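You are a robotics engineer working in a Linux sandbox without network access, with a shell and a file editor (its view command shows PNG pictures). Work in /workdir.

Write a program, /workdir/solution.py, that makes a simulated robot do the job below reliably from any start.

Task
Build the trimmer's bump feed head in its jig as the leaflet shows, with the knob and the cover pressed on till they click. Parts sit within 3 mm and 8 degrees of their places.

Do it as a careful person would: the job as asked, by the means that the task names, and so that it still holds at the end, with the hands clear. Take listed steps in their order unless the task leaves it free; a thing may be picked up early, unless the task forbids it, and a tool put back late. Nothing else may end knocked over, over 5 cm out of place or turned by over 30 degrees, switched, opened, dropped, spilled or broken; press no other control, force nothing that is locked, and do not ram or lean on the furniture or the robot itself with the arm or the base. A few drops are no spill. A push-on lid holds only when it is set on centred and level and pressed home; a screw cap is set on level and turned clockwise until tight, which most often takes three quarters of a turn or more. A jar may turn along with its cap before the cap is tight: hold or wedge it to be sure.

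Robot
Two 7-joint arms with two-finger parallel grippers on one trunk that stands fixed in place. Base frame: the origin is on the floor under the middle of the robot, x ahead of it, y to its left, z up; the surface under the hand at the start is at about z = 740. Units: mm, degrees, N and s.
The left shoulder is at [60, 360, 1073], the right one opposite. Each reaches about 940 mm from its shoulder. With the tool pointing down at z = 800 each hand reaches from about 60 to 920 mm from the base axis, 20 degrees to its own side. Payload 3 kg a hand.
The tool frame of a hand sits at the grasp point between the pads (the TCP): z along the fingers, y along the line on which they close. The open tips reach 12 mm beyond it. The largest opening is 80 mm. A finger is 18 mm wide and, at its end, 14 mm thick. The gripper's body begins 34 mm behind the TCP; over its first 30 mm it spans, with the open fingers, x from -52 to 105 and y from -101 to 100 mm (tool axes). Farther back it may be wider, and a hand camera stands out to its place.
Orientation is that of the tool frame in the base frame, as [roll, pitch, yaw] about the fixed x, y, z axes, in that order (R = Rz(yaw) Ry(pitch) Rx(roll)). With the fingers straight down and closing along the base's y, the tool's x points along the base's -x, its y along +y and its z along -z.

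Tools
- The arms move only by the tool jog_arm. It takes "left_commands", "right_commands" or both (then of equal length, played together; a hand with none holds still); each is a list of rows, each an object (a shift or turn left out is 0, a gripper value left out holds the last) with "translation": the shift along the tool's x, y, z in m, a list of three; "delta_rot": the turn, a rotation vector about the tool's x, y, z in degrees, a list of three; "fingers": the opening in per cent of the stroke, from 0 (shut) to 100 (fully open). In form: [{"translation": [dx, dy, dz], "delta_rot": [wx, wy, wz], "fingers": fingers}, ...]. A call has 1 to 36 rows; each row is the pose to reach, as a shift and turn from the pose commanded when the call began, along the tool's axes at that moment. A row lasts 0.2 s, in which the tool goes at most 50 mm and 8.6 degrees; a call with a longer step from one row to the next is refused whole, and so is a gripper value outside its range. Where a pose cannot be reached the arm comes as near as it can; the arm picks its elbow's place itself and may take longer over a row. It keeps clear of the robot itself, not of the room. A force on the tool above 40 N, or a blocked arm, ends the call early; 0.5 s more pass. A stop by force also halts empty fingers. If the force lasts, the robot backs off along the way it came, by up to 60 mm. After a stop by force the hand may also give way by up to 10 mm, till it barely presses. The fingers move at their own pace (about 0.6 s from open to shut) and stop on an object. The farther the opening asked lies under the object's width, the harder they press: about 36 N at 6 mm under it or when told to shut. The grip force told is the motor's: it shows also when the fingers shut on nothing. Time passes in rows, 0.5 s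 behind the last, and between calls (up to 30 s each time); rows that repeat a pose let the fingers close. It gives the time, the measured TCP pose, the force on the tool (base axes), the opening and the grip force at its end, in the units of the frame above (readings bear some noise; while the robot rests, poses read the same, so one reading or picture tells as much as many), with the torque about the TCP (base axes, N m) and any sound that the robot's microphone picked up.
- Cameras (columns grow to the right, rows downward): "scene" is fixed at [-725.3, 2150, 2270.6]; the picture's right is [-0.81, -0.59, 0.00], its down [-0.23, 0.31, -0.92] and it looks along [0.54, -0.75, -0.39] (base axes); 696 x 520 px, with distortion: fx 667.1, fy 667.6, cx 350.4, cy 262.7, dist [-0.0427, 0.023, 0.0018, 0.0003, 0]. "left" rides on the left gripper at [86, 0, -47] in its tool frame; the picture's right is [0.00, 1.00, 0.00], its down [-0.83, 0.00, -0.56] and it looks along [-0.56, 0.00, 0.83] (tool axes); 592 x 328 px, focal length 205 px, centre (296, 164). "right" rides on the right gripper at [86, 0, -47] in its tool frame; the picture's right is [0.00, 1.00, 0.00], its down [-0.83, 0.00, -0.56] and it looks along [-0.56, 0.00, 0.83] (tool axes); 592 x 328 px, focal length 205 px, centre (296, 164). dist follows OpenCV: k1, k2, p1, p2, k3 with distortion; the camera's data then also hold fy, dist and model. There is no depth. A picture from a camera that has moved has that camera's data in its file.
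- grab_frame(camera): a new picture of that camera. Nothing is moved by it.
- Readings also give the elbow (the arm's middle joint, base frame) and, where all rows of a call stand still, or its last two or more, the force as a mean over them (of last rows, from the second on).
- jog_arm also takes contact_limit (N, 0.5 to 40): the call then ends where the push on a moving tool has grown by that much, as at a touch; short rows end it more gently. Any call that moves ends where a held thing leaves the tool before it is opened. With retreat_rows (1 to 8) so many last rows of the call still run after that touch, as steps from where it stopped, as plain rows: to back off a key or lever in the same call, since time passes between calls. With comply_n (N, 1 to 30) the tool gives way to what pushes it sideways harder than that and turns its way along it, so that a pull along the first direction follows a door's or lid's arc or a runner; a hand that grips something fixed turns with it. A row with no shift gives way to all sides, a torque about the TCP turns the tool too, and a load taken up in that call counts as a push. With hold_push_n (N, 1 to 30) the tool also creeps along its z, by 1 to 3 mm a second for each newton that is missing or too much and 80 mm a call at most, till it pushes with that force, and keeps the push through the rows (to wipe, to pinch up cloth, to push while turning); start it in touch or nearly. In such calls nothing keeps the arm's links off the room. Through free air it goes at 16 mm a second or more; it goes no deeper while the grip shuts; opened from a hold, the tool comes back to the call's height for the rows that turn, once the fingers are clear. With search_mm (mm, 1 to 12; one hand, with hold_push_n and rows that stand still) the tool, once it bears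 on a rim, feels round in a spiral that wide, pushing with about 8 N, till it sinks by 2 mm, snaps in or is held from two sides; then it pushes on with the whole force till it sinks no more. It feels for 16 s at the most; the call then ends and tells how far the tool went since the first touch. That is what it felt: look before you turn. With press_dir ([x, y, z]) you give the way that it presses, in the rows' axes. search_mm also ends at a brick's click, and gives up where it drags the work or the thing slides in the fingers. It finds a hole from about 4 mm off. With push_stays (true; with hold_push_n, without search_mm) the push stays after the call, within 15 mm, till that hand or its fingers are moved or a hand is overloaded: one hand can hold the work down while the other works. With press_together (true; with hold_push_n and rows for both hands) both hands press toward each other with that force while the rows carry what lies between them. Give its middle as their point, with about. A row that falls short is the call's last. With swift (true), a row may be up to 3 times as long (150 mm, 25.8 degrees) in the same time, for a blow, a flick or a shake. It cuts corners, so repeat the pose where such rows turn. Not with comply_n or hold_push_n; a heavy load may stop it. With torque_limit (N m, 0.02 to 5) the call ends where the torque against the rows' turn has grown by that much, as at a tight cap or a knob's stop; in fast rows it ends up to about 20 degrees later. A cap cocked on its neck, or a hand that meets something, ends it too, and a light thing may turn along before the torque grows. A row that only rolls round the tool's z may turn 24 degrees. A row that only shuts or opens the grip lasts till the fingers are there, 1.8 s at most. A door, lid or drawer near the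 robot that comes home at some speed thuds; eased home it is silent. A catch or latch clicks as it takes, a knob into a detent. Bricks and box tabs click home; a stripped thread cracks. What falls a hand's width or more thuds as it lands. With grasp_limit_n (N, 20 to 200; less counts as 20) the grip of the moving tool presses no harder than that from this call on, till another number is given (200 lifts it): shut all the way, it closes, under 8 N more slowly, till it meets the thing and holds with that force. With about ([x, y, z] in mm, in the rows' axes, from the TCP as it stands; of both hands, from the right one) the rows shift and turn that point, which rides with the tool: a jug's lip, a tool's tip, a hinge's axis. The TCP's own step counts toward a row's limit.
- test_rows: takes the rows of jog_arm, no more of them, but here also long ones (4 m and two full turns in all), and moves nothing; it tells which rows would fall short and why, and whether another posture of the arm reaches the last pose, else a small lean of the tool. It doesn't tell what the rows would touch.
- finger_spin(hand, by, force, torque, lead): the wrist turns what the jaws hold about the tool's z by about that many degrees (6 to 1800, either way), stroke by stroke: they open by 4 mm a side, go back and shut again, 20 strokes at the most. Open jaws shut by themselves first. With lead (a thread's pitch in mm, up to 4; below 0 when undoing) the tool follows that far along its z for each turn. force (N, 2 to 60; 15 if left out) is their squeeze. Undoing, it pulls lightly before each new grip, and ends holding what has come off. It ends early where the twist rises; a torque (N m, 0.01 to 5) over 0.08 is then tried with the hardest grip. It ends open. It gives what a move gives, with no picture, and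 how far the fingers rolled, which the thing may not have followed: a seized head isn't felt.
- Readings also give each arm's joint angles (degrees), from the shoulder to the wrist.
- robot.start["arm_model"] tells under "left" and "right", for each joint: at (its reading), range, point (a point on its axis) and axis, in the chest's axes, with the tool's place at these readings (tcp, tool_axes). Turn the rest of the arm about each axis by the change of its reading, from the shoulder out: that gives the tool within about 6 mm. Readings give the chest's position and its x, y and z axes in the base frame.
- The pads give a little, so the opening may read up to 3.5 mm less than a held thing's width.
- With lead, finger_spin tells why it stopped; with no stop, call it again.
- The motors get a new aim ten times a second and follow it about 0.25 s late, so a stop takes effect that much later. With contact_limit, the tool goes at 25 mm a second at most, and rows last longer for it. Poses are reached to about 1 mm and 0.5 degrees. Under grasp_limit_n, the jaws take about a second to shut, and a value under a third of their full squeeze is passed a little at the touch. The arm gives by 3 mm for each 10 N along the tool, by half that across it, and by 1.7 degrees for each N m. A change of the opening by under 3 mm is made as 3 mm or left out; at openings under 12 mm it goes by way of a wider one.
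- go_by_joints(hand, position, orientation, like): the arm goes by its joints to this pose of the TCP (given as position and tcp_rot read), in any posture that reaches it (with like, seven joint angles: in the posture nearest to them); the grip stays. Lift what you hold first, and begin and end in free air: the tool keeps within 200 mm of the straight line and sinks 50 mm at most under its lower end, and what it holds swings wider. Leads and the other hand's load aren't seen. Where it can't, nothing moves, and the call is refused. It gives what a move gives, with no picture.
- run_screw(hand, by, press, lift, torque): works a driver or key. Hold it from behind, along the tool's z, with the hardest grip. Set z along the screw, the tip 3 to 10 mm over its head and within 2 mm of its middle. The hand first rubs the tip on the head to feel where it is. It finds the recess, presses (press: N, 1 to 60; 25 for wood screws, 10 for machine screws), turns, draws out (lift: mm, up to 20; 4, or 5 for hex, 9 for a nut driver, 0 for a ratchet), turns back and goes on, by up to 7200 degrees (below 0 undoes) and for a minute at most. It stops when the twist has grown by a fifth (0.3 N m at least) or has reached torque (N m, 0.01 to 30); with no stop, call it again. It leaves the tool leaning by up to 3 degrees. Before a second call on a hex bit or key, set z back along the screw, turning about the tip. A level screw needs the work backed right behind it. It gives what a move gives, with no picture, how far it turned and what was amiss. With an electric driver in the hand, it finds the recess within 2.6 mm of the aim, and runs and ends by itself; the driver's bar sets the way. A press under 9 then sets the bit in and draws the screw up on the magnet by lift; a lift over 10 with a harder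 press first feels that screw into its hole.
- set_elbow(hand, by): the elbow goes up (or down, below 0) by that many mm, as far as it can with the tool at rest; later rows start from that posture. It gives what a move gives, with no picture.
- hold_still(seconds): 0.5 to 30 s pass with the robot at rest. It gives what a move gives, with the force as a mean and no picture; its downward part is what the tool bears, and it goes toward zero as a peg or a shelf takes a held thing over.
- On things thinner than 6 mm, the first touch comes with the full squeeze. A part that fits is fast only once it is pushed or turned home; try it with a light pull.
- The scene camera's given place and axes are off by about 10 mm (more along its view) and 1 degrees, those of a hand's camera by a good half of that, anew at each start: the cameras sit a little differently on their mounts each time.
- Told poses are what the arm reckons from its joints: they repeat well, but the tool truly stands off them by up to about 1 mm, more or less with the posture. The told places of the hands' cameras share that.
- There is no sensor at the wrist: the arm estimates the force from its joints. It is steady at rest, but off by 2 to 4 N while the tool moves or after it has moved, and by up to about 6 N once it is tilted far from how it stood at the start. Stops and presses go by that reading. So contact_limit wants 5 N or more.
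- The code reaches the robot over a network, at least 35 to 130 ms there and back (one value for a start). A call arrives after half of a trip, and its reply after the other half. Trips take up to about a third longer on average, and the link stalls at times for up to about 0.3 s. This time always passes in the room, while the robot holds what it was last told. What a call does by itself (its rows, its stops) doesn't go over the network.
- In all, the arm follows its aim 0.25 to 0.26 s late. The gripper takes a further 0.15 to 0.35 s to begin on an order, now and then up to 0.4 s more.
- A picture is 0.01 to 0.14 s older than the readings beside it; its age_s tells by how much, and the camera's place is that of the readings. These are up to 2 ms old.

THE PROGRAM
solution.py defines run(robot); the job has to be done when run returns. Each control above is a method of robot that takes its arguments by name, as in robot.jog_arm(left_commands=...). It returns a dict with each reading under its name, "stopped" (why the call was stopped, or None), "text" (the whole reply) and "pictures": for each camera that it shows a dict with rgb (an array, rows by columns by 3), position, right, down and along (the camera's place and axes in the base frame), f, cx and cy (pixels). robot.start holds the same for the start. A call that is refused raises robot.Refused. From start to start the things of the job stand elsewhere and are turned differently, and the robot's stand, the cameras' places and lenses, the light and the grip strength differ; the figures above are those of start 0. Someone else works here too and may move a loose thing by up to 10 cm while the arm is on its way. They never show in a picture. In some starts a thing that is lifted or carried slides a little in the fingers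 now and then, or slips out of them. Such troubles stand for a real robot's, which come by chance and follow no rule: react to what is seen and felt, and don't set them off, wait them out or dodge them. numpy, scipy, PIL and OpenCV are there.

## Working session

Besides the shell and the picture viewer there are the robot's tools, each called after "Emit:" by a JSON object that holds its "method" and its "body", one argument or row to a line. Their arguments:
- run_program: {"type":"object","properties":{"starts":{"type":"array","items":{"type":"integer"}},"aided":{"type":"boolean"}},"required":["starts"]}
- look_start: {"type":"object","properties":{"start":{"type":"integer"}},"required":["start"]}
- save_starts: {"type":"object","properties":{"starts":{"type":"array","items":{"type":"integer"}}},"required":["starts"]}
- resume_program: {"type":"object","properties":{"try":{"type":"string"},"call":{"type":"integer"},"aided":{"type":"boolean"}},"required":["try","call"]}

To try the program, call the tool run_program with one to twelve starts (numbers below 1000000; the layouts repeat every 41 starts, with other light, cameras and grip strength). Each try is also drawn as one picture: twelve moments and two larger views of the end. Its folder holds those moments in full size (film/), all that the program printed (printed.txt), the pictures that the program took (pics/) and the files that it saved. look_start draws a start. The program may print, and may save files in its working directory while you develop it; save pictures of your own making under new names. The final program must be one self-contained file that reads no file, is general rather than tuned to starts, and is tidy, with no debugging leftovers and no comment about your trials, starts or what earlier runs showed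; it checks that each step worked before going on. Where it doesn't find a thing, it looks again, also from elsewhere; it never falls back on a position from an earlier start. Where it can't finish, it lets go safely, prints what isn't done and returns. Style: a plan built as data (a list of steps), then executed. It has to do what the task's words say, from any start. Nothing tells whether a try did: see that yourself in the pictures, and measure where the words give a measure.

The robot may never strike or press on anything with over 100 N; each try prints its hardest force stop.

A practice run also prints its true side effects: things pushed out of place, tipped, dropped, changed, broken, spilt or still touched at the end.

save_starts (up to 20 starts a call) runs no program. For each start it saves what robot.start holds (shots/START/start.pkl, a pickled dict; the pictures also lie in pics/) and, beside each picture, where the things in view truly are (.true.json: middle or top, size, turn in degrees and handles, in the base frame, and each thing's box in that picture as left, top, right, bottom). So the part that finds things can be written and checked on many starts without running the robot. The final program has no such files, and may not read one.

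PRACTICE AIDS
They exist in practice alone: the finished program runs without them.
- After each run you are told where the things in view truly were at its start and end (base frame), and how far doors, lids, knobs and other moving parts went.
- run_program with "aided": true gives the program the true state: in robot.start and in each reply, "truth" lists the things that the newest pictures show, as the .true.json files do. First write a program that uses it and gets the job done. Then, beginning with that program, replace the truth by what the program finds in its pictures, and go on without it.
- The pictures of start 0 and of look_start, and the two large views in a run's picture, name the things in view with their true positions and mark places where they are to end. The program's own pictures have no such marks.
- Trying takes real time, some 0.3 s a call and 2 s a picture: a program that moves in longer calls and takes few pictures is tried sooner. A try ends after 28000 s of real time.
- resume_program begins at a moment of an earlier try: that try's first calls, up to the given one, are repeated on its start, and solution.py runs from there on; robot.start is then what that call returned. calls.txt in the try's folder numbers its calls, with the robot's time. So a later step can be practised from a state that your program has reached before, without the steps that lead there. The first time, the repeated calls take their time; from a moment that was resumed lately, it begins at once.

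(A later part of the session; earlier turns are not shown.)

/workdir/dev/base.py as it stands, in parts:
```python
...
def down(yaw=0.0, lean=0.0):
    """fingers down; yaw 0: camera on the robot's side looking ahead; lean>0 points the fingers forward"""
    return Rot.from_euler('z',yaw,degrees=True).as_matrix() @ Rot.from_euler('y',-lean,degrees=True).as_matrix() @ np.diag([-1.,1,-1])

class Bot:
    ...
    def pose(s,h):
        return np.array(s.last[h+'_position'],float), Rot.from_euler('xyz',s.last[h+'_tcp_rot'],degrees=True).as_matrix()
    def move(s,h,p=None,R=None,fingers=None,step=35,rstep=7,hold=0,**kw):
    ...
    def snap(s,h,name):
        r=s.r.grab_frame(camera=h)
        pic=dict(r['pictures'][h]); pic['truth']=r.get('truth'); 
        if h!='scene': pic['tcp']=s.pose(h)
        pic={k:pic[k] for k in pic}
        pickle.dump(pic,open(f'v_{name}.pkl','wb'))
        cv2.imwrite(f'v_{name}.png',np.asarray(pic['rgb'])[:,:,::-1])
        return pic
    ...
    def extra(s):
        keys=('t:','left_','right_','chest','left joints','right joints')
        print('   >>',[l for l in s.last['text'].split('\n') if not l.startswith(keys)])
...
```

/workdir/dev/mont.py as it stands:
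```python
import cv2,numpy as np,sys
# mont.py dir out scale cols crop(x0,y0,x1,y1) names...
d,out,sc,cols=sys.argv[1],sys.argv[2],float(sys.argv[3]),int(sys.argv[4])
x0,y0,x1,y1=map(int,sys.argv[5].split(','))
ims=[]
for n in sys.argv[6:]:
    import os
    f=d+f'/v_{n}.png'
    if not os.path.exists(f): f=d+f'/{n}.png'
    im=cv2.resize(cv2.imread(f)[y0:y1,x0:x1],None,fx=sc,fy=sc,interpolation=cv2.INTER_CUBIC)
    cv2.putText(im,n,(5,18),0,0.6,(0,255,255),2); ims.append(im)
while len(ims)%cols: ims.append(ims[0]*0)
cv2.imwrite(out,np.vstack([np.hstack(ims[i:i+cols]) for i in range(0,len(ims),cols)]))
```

```bash
cd /workdir; cat > dev/kin.py <<'E'
import numpy as np
from scipy.spatial.transform import Rotation as Rot
class Chain:
    def __init__(s,start,h):
        m=start['arm_model'][h]; C=np.array(start['chest axes']).T; o=np.array(start['chest position'])
        s.q0=np.array(m['at']); s.lim=np.array(m['range']); s.pt=np.array(m['point'])@C.T+o
        s.ax=np.array(m['axis'])@C.T; s.ax/=np.linalg.norm(s.ax,axis=1)[:,None]
        s.T=np.eye(4); s.T[:3,:3]=Rot.from_matrix(C@np.array(m['tool_axes']).T).as_matrix(); s.T[:3,3]=C@m['tcp']+o
    def fk(s,q):
        M=np.eye(4); P=[];A=[]
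        Rs=Rot.from_rotvec(s.ax*(np.array(q)-s.q0)[:,None],degrees=True).as_matrix()
        for R,p,a in zip(Rs,s.pt,s.ax):
            P.append(M[:3,:3]@p+M[:3,3]);A.append(M[:3,:3]@a)
            E=np.eye(4);E[:3,:3]=R;E[:3,3]=p-R@p;M=M@E
        return M@s.T,np.array(P),np.array(A)
    def ik(s,p,R,q,inb=None,n=100):
        q=np.array(q,float)
        for i in range(n):
            T,P,A=s.fk(q)
            J=np.vstack([np.cross(A,T[:3,3]-P).T/1000,A.T*0.3])
            e=np.r_[(p-T[:3,3])/1000,Rot.from_matrix(R@T[:3,:3].T).as_rotvec()*0.3]
            if inb is not None:
                Je=np.cross(A,P[3]-P)[:,1]/1000; Je[3:]=0
                J=np.vstack([J,Je*0.3]); e=np.r_[e,(inb-P[3,1])/1000*0.3]
            if np.abs(e).max()<2e-5: break
            dq=J.T@np.linalg.solve(J@J.T+1e-5*np.eye(len(e)),e); dq*=min(1,0.1/np.abs(dq).max())
            q=np.clip(q+np.degrees(dq),s.lim[:,0],s.lim[:,1])
        return q,np.abs(e).max()*1000
E
cat dev/base.py dev/kin.py > solution.py; cat >> solution.py <<'E'
np.set_printoptions(suppress=True,linewidth=200,precision=1)
def run(robot):
    b=Bot(robot); h='right'; ch=Chain(robot.start,h)
    def q(): return np.array(b.last[h+'_joint angles'])
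    def go(p,R,ey):
        t0=b.last['t']; qq,e=ch.ik(np.array(p,float),R,q(),ey)
        try: b.last=robot.go_by_joints(hand=h,position=list(map(float,p)),orientation=list(Rot.from_matrix(R).as_euler('xyz',degrees=True)),like=list(qq))
        except robot.Refused as x: print('refused',x); return
        print('go',p,'ik',e.round(2),qq,'->',q()-qq,'err',b.pose(h)[0]-p,'fk err',ch.fk(q())[0][:3,3]-b.pose(h)[0],'elbow',b.last[h+'_elbow'],'dt',round(b.last['t']-t0,1)); b.extra()
    def jog(p,R):
        p0,R0=b.pose(h); qq=q()
        for k in np.linspace(0,1,20): qq,e=ch.ik(p0+(np.array(p)-p0)*k,R0@Rot.from_rotvec(Rot.from_matrix(R0.T@R).as_rotvec()*k).as_matrix(),qq)
        b.move(h,p,R); print('   pinv',qq,'diff',q()-qq,'elbow',b.last[h+'_elbow'])
    b.move('left',[420,420,1050],down(0))
    go(b.pose(h)[0],down(0),-250)
    go([745,-150,900],down(0),-220)
    jog([745,-150,860],down(0)); jog([695,30,870],down(0)); jog([695,30,870],down(90)); jog([600,-100,900],down(0)); jog([600,-100,900],down(0,25));jog([600,-100,900],down(0,-50))
    go([600,-100,900],down(0,-50),-200); go([600,-100,900],down(180,-50),-200); go([600,-100,905],down(180,-50),-200); go([700,-100,900],down(0),-200)
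    b.move(h,[745,-150,870],down(0),fingers=90); b.move(h,[745,-150,786.5],down(0))
    jog([745,-150,900],down(0))
    go([500,-200,1050],down(200),-250); b.snap(h,'post0')
    go([500,-200,1050],down(240),-250); b.snap(h,'post1')
E
```

```text
(no output)
```

Emit:
{"method": "run_program", "body": {
  "starts": [26],
  "aided": true
}}

```text
start 26: the program ran to its end; ended at 42 s after 20 calls; force stops 0; side effects: none; picture: runs/011_start26/film.png
truly, at the start (base frame, mm): arbor bolt middle [626.0, 106.0, 770.0], turned -63.0 degrees; line eyelet middle [752.0, -48.0, 763.0], turned 88.0 degrees; line eyelet middle [576.0, 113.0, 749.0], turned -146.0 degrees; bump spring middle [752.0, 162.0, 767.0], turned 101.0 degrees; wound line spool middle [568.0, 207.0, 758.0], turned 33.0 degrees; bump knob middle [573.0, -67.0, 753.0], turned 13.0 degrees; trimmer head cover middle [745.0, -150.0, 769.0], turned -90.0 degrees; orange t-shirt middle [684.0, -372.0, 777.0], its own corners (two of the hem, then the upper outer ends) [[613.0, -371.0, 741.0], [683.0, -358.0, 742.0], [736.0, -461.0, 741.0], [635.0, -298.0, 742.0]], the middle of its top edge [773.0, -383.0, 745.0], 18% lying open; trimmer head housing middle [695.0, 30.0, 776.0], turned -90.0 degrees; trimmer head kit board middle [715.0, 30.0, 758.0], turned -90.0 degrees
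truly, at the end (base frame, mm): arbor bolt middle [626.0, 106.0, 770.0], turned -63.0 degrees; line eyelet middle [752.0, -48.0, 763.0], turned 88.0 degrees; line eyelet middle [576.0, 113.0, 749.0], turned -146.0 degrees; bump spring middle [752.0, 162.0, 767.0], turned 101.0 degrees; wound line spool middle [568.0, 207.0, 758.0], turned 33.0 degrees; bump knob middle [573.0, -67.0, 753.0], turned 13.0 degrees; trimmer head cover middle [745.0, -150.0, 769.0], turned -90.0 degrees
.2
   pinv [-88.5 -39.5 119.9 126.9  58.1  19.4  -9.7] diff [ 0.2 -0.  -0.2  0.1  0.5  0.1 -0.4] elbow [125.0, -126.0, 1291.1]
move right [ 600. -100.  900.] err [0.2 0.1 0.2] [0.2 0.  0.2] F [0.4, -0.7, 1.6] gap 79.9 None t 21.2
   pinv [-137.3  -62.3  137.7   59.5   43.4  120.6    5.3] diff [ 0.5 -0.7 -1.3 -0.4  0.8  0.7 -0.2] elbow [324.0, -189.8, 1164.1]
go [600, -100, 900] ik 0.0 [-139.9  -60.2  143.5   60.    39.3  118.9    7. ] -> [ 1.8 -1.6 -4.  -0.6  2.8  1.2 -1. ] err [-0.1  0.8 -0.5] fk err [ 0.3 -0.1 -0.2] elbow [325.1, -194.0, 1167.1] dt 0.9
   >> []
go [600, -100, 900] ik 0.0 [-111.   -26.8  134.4  121.6 -124.9    8.2  -23.2] -> [ 1.5 -0.8 -1.6 -0.4 -2.  -1.   2.6] err [-0.7  0.2  0.3] fk err [-0.  -0.  -0.1] elbow [183.2, -194.9, 1326.9] dt 4.8
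   >> []
go [600, -100, 905] ik 0.0 [-109.8  -26.6  132.8  121.7 -124.2    7.6  -24. ] -> [ 1.2 -0.7 -1.3 -0.3 -1.7 -0.9  2.2] err [-0.1 -0.5  0.3] fk err [-0.1 -0.9 -0.3] elbow [179.8, -196.0, 1329.0] dt 0.8
   >> []
go [700, -100, 900] ik 0.0 [-133.   -40.   149.8   92.1   23.4   54.3    8.8] -> [ 3.4 -1.3 -4.4 -0.1  3.8  0.9 -2. ] err [-0.2  0.2  0.6] fk err [ 0.2 -0.3 -0.1] elbow [261.9, -190.0, 1264.9] dt 4.4
   >> []
move right [ 745. -150.  870.] err [-0.1 -0.7 -1.2] [-0.1  0.2  0. ] F [-0.2, 0.6, 0.2] gap 72.0 None t 33.5
move right [ 745.  -150.   786.5] err [0.3 0.3 0.2] [ 0.4 -0.  -0. ] F [1.0, -0.5, 1.6] gap 72.0 None t 34.9
move right [ 745. -150.  900.] err [-1.   0.3 -0.1] [-0.2 -0.   0. ] F [0.3, -0.3, 0.7] gap 72.0 None t 36.3
   pinv [-129.9  -50.6  135.    83.    38.1   62.2   -2.4] diff [ 0.1  0.1 -0.1  0.4  0.3 -0.1 -0.2] elbow [285.0, -182.1, 1229.0]
go [500, -200, 1050] ik 226.07 [-41.8 -23.7  58.2 134.6  23.1  60.5 119. ] -> [ -57.8   36.7   66.9  -28.2  -37.    18.6 -186.1] err [ 64.5   9.8 160.8] fk err [ 1.3 -0.5 -0.3] elbow [122.1, -395.9, 1392.1] dt 2.8
   >> ['the right forearm leant on something, up to 97 N', 'stops so far: 1', 'stopped (right hand): the arm was blocked; the commanded pose is now the measured one']
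go [500, -200, 1050] ik 210.99 [-164.     9.2  164.   135.7   18.6   61.8 -209. ] -> [ 65.1   3.9 -39.4 -28.6 -33.2  16.9 139.6] err [ 63.4  10.1 156.6] fk err [ 1.9 -0.5 -1.6] elbow [123.0, -396.0, 1391.0] dt 3.1
   >> ['the right forearm leant on something, up to 49 N', 'hardest press of base, trunk or arm so far: 48 N', 'stops so far: 2', 'stopped (right hand): the arm was blocked (forearm on something outside); the commanded pose is now the measured one']
```

```bash
cd /workdir; d=$(ls -d runs/*start26 | tail -1); cut -c1-300 $d/printed.txt; python3 dev/mont.py $d /tmp/a.png 1.2 2 0,0,592,328 post0 post1
```

```text
move left [ 420.  420. 1050.] err [-0.7 -0.3  0.1] [ 0.2 -0.1  0.1] F [1.6, -1.4, 1.3] gap 79.9 None t 1.4
go [ 540.1 -225.3 1069.7] ik 0.0 [-54.7 -21.   65.5 127.4  21.5  63.4  -0.7] -> [ 2.9  2.  -2.3  0.2 -2.3 -0.9  1.7] err [ 0.3  0.3 -0.3] fk err [ 0.1 -0.9 -0.1] elbow [75.9, -261.1, 1384.2] dt 2.6
   >> []
go [745, -150, 900] ik 0.0 [-141.2  -44.1  151.7   84.2   23.    57.5    4.8] -> [ 3.7 -1.5 -5.  -0.2  4.2  1.  -2.3] err [-0.2  0.3 -0.1] fk err [-0.   0.4  0.6] elbow [292.9, -208.1, 1244.9] dt 3.2
   >> []
move right [ 745. -150.  860.] err [0.3 0.2 0.3] [-0.3  0.1  0.2] F [0.0, 0.9, 0.8] gap 79.9 None t 8.2
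   pinv [-138.5  -49.1  148.2   84.1   29.    55.2    1.8] diff [ 4.2 -2.5 -6.3 -0.7  6.5  2.2 -2.9] elbow [297.8, -189.0, 1217.9]
move right [695.  30. 870.] err [ 0.3 -0.8 -1.2] [-0.   0.1  0.3] F [-0.2, 0.1, 2.0] gap 79.9 None t 10.1
   pinv [-123.7  -55.4  143.5   73.5   33.8   61.8   15.9] diff [ 2.  -1.6 -3.7 -0.4  3.6  1.3 -1.2] elbow [263.2, -133.0, 1192.1]
move right [695.  30. 870.] err [-0.2  0.4  1.1] [ 0.   0.1 -0.3] F [0.7, 1.5, 0.6] gap 79.9 None t 13.5
   pinv [-129.9  -52.1  153.4   74.2   24.3   59.2  -70. ] diff [  7.   -3.7 -11.3  -0.8  10.7   3.1  -4.9] elbow [265.0, -137.1, 1197.2]
move right [ 600. -100.  900.] err [ 0.3  0.4 -0.1] [-0.1 -0.2  0.2] F [0.7, 0.6, 0.8] gap 79.9 None t 16.8
   pinv [-98.  -40.9 118.6 113.5  45.4  54.   -3. ] diff [ 0.   0.   0.   0.1  0.1 -0.3  0.1] elbow [165.2, -136.1, 1285.9]
move right [ 600. -100.  900.] err [-0.7 -0.4  0. ] [-0.2 -0.   0.1] F [2.6, -1.7, -0.9] gap 79.9 None t 18.2
   pinv [-88.5 -39.5 119.9 126.9  58.1  19.4  -9.7] diff [ 0.2 -0.  -0.2  0.1  0.5  0.1 -0.4] elbow [125.0, -126.0, 1291.1]
move right [ 600. -100.  900.] err [0.2 0.1 0.2] [0.2 0.  0.2] F [0.4, -0.7, 1.6] gap 79.9 None t 21.2
   pinv [-137.3  -62.3  137.7   59.5   43.4  120.6    5.3] diff [ 0.5 -0.7 -1.3 -0.4  0.8  0.7 -0.2] elbow [324.0, -189.8, 1164.1]
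go [600, -100, 900] ik 0.0 [-139.9  -60.2  143.5   60.    39.3  118.9    7. ] -> [ 1.8 -1.6 -4.  -0.6  2.8  1.2 -1. ] err [-0.1  0.8 -0.5] fk err [ 0.3 -0.1 -0.2] elbow [325.1, -194.0, 1167.1] dt 0.9
   >> []
go [600, -100, 900] ik 0.0 [-111.   -26.8  134.4  121.6 -124.9    8.2  -23.2] -> [ 1.5 -0.8 -1.6 -0.4 -2.  -1.   2.6] err [-0.7  0.2  0.3] fk err [-0.  -0.  -0.1] elbow [183.2, -194.9, 1326.9] dt 4.8
   >> []
go [600, -100, 905] ik 0.0 [-109.8  -26.6  132.8  121.7 -124.2    7.6  -24. ] -> [ 1.2 -0.7 -1.3 -0.3 -1.7 -0.9  2.2] err [-0.1 -0.5  0.3] fk err [-0.1 -0.9 -0.3] elbow [179.8, -196.0, 1329.0] dt 0.8
   >> []
go [700, -100, 900] ik 0.0 [-133.   -40.   149.8   92.1   23.4   54.3    8.8] -> [ 3.4 -1.3 -4.4 -0.1  3.8  0.9 -2. ] err [-0.2  0.2  0.6] fk err [ 0.2 -0.3 -0.1] elbow [261.9, -190.0, 1264.9] dt 4.4
   >> []
move right [ 745. -150.  870.] err [-0.1 -0.7 -1.2] [-0.1  0.2  0. ] F [-0.2, 0.6, 0.2] gap 72.0 None t 33.5
move right [ 745.  -150.   786.5] err [0.3 0.3 0.2] [ 0.4 -0.  -0. ] F [1.0, -0.5, 1.6] gap 72.0 None t 34.9
move right [ 745. -150.  900.] err [-1.   0.3 -0.1] [-0.2 -0.   0. ] F [0.3, -0.3, 0.7] gap 72.0 None t 36.3
   pinv [-129.9  -50.6  135.    83.    38.1   62.2   -2.4] diff [ 0.1  0.1 -0.1  0.4  0.3 -0.1 -0.2] elbow [285.0, -182.1, 1229.0]
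go [500, -200, 1050] ik 226.07 [-41.8 -23.7  58.2 134.6  23.1  60.5 119. ] -> [ -57.8   36.7   66.9  -28.2  -37.    18.6 -186.1] err [ 64.5   9.8 160.8] fk err [ 1.3 -0.5 -0.3] elbow [122.1, -395.9, 1392.1] dt 2.8
   >> ['the right forearm leant on something, up to 97 N', 'stops so far: 1', 'stopped (right hand): the arm was blocked; the commanded pose is now the measured one']
go [500, -200, 1050] ik 210.99 [-164.     9.2  164.   135.7   18.6   61.8 -209. ] -> [ 65.1   3.9 -39.4 -28.6 -33.2  16.9 139.6] err [ 63.4  10.1 156.6] fk err [ 1.9 -0.5 -1.6] elbow [123.0, -396.0, 1391.0] dt 3.1
   >> ['the right forearm leant on something, up to 49 N', 'hardest press of base, trunk or arm so far: 48 N', 'stops so far: 2', 'stopped (right hand): the arm was blocked (forearm on something outside); the commanded pose is now the measured one']
```

View /tmp/a.png

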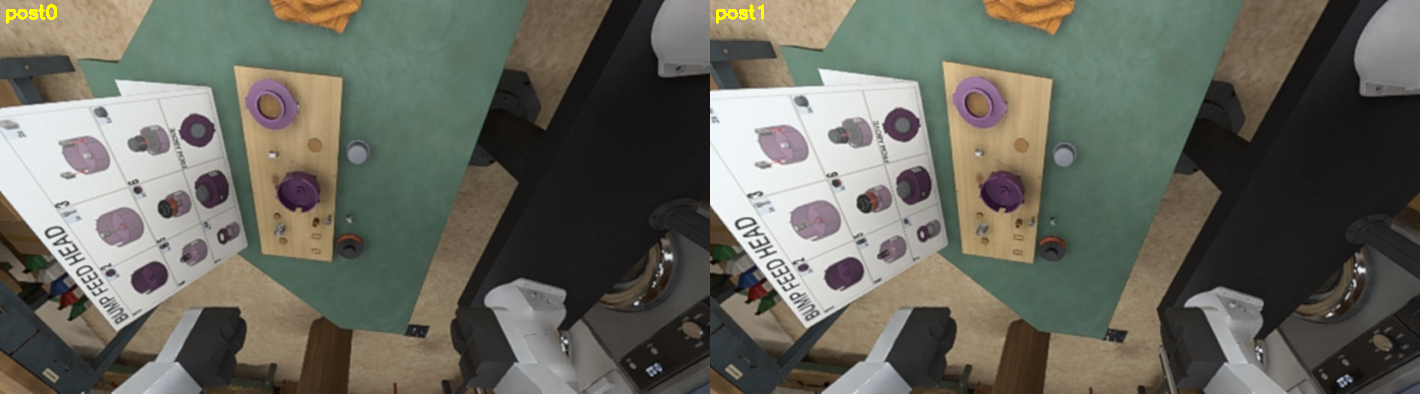

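```bash
cd /workdir; ls; ls dev runs; cat dev/base.py; cat dev/kin.py
```

```text
dev
pics
runs
shots
solution.py
start0
tab.py
dev:
base.py
cal6.py
fit0.py
fit1.py
kin.py
mont.py
ortho.py

runs:
004_start4
005_start0
006_start0
007_start0
008_start26
009_start26
010_start26
011_start26
import time, pickle
import numpy as np, cv2
from scipy.spatial.transform import Rotation as Rot

def down(yaw=0.0, lean=0.0):
    """fingers down; yaw 0: camera on the robot's side looking ahead; lean>0 points the fingers forward"""
    return Rot.from_euler('z',yaw,degrees=True).as_matrix() @ Rot.from_euler('y',-lean,degrees=True).as_matrix() @ np.diag([-1.,1,-1])

class Bot:
    def __init__(s, robot):
        s.r=robot; s.last=robot.start; s.n=0; s.log=[]
    def pose(s,h):
        return np.array(s.last[h+'_position'],float), Rot.from_euler('xyz',s.last[h+'_tcp_rot'],degrees=True).as_matrix()
    def move(s,h,p=None,R=None,fingers=None,step=35,rstep=7,hold=0,**kw):
        p0,R0=s.pose(h)
        p=p0 if p is None else np.array(p,float); R=R0 if R is None else R
        d=R0.T@(p-p0); w=Rot.from_matrix(R0.T@R).as_rotvec(degrees=True)
        n=int(max(1,np.ceil(np.linalg.norm(d)/step),np.ceil(np.linalg.norm(w)/rstep)))
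        if n+hold>36:
            k=30/n
            s.move(h,p0+(p-p0)*k,R0@Rot.from_rotvec(w*k,degrees=True).as_matrix(),fingers,step,rstep,**kw)
            return s.move(h,p,R,fingers,step,rstep,hold,**kw)
        rows=[]
        for i in list(range(1,n+1))+[n]*hold:
            row={'translation':list(d*i/n/1000),'delta_rot':list(w*i/n)}
            if fingers is not None: row['fingers']=fingers
            rows.append(row)
        s.last=s.r.jog_arm(**{h+'_commands':rows},**kw)
        p1,R1=s.pose(h)
        print('move',h,np.round(p,1),'err',np.round(p1-p,1),np.round(Rot.from_matrix(R.T@R1).as_rotvec(degrees=True),1),'F',s.last[h+'_force'],'gap',s.last[h+'_finger_gap'],s.last['stopped'],'t',s.last['t'])
        return s.last
    def snap(s,h,name):
        r=s.r.grab_frame(camera=h)
        pic=dict(r['pictures'][h]); pic['truth']=r.get('truth'); 
        if h!='scene': pic['tcp']=s.pose(h)
        pic={k:pic[k] for k in pic}
        pickle.dump(pic,open(f'v_{name}.pkl','wb'))
        cv2.imwrite(f'v_{name}.png',np.asarray(pic['rgb'])[:,:,::-1])
        return pic
    def cam_to(s,h,target,dist,R):
        """put the camera's axis through target"""
        c=np.array([86,0,-47.]); a=np.array([-0.5635,0,0.8262])
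        return s.move(h,np.array(target)-R@(c+a*dist),R)
    def fine(s,h,p,R,n=4,tol=0.25):
        for i in range(n):
            s.move(h,p,R)
            if np.abs(s.pose(h)[0]-p).max()<tol: break
    def grip(s,h,mm,**kw):
        s.last=s.r.jog_arm(**{h+'_commands':[{'fingers':mm/0.8}]},**kw)
        print('grip',mm,'gap',s.last[h+'_finger_gap'],'force',s.last[h+'_finger_force'],'F',s.last[h+'_force'],s.last['stopped'],s.last['t'])
    def extra(s):
        keys=('t:','left_','right_','chest','left joints','right joints')
        print('   >>',[l for l in s.last['text'].split('\n') if not l.startswith(keys)])
    def truth(s,cam,name):
        r=s.r.grab_frame(camera=cam)
        l=[t for t in r['truth'] if name in t['name']]
        for t in l: print('   truth',t['name'],t['centre'],t['yaw'],t['tilt'],t['foot_top_z'])
        return l
import numpy as np
from scipy.spatial.transform import Rotation as Rot
class Chain:
    def __init__(s,start,h):
        m=start['arm_model'][h]; C=np.array(start['chest axes']).T; o=np.array(start['chest position'])
        s.q0=np.array(m['at']); s.lim=np.array(m['range']); s.pt=np.array(m['point'])@C.T+o
        s.ax=np.array(m['axis'])@C.T; s.ax/=np.linalg.norm(s.ax,axis=1)[:,None]
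        s.T=np.eye(4); s.T[:3,:3]=Rot.from_matrix(C@np.array(m['tool_axes']).T).as_matrix(); s.T[:3,3]=C@m['tcp']+o
    def fk(s,q):
        M=np.eye(4); P=[];A=[]
        Rs=Rot.from_rotvec(s.ax*(np.array(q)-s.q0)[:,None],degrees=True).as_matrix()
        for R,p,a in zip(Rs,s.pt,s.ax):
            P.append(M[:3,:3]@p+M[:3,3]);A.append(M[:3,:3]@a)
            E=np.eye(4);E[:3,:3]=R;E[:3,3]=p-R@p;M=M@E
        return M@s.T,np.array(P),np.array(A)
    def ik(s,p,R,q,inb=None,n=100):
        q=np.array(q,float)
        for i in range(n):
            T,P,A=s.fk(q)
            J=np.vstack([np.cross(A,T[:3,3]-P).T/1000,A.T*0.3])
            e=np.r_[(p-T[:3,3])/1000,Rot.from_matrix(R@T[:3,:3].T).as_rotvec()*0.3]
            if inb is not None:
                Je=np.cross(A,P[3]-P)[:,1]/1000; Je[3:]=0
                J=np.vstack([J,Je*0.3]); e=np.r_[e,(inb-P[3,1])/1000*0.3]
            if np.abs(e).max()<2e-5: break
            dq=J.T@np.linalg.solve(J@J.T+1e-5*np.eye(len(e)),e); dq*=min(1,0.1/np.abs(dq).max())
            q=np.clip(q+np.degrees(dq),s.lim[:,0],s.lim[:,1])
        return q,np.abs(e).max()*1000
```

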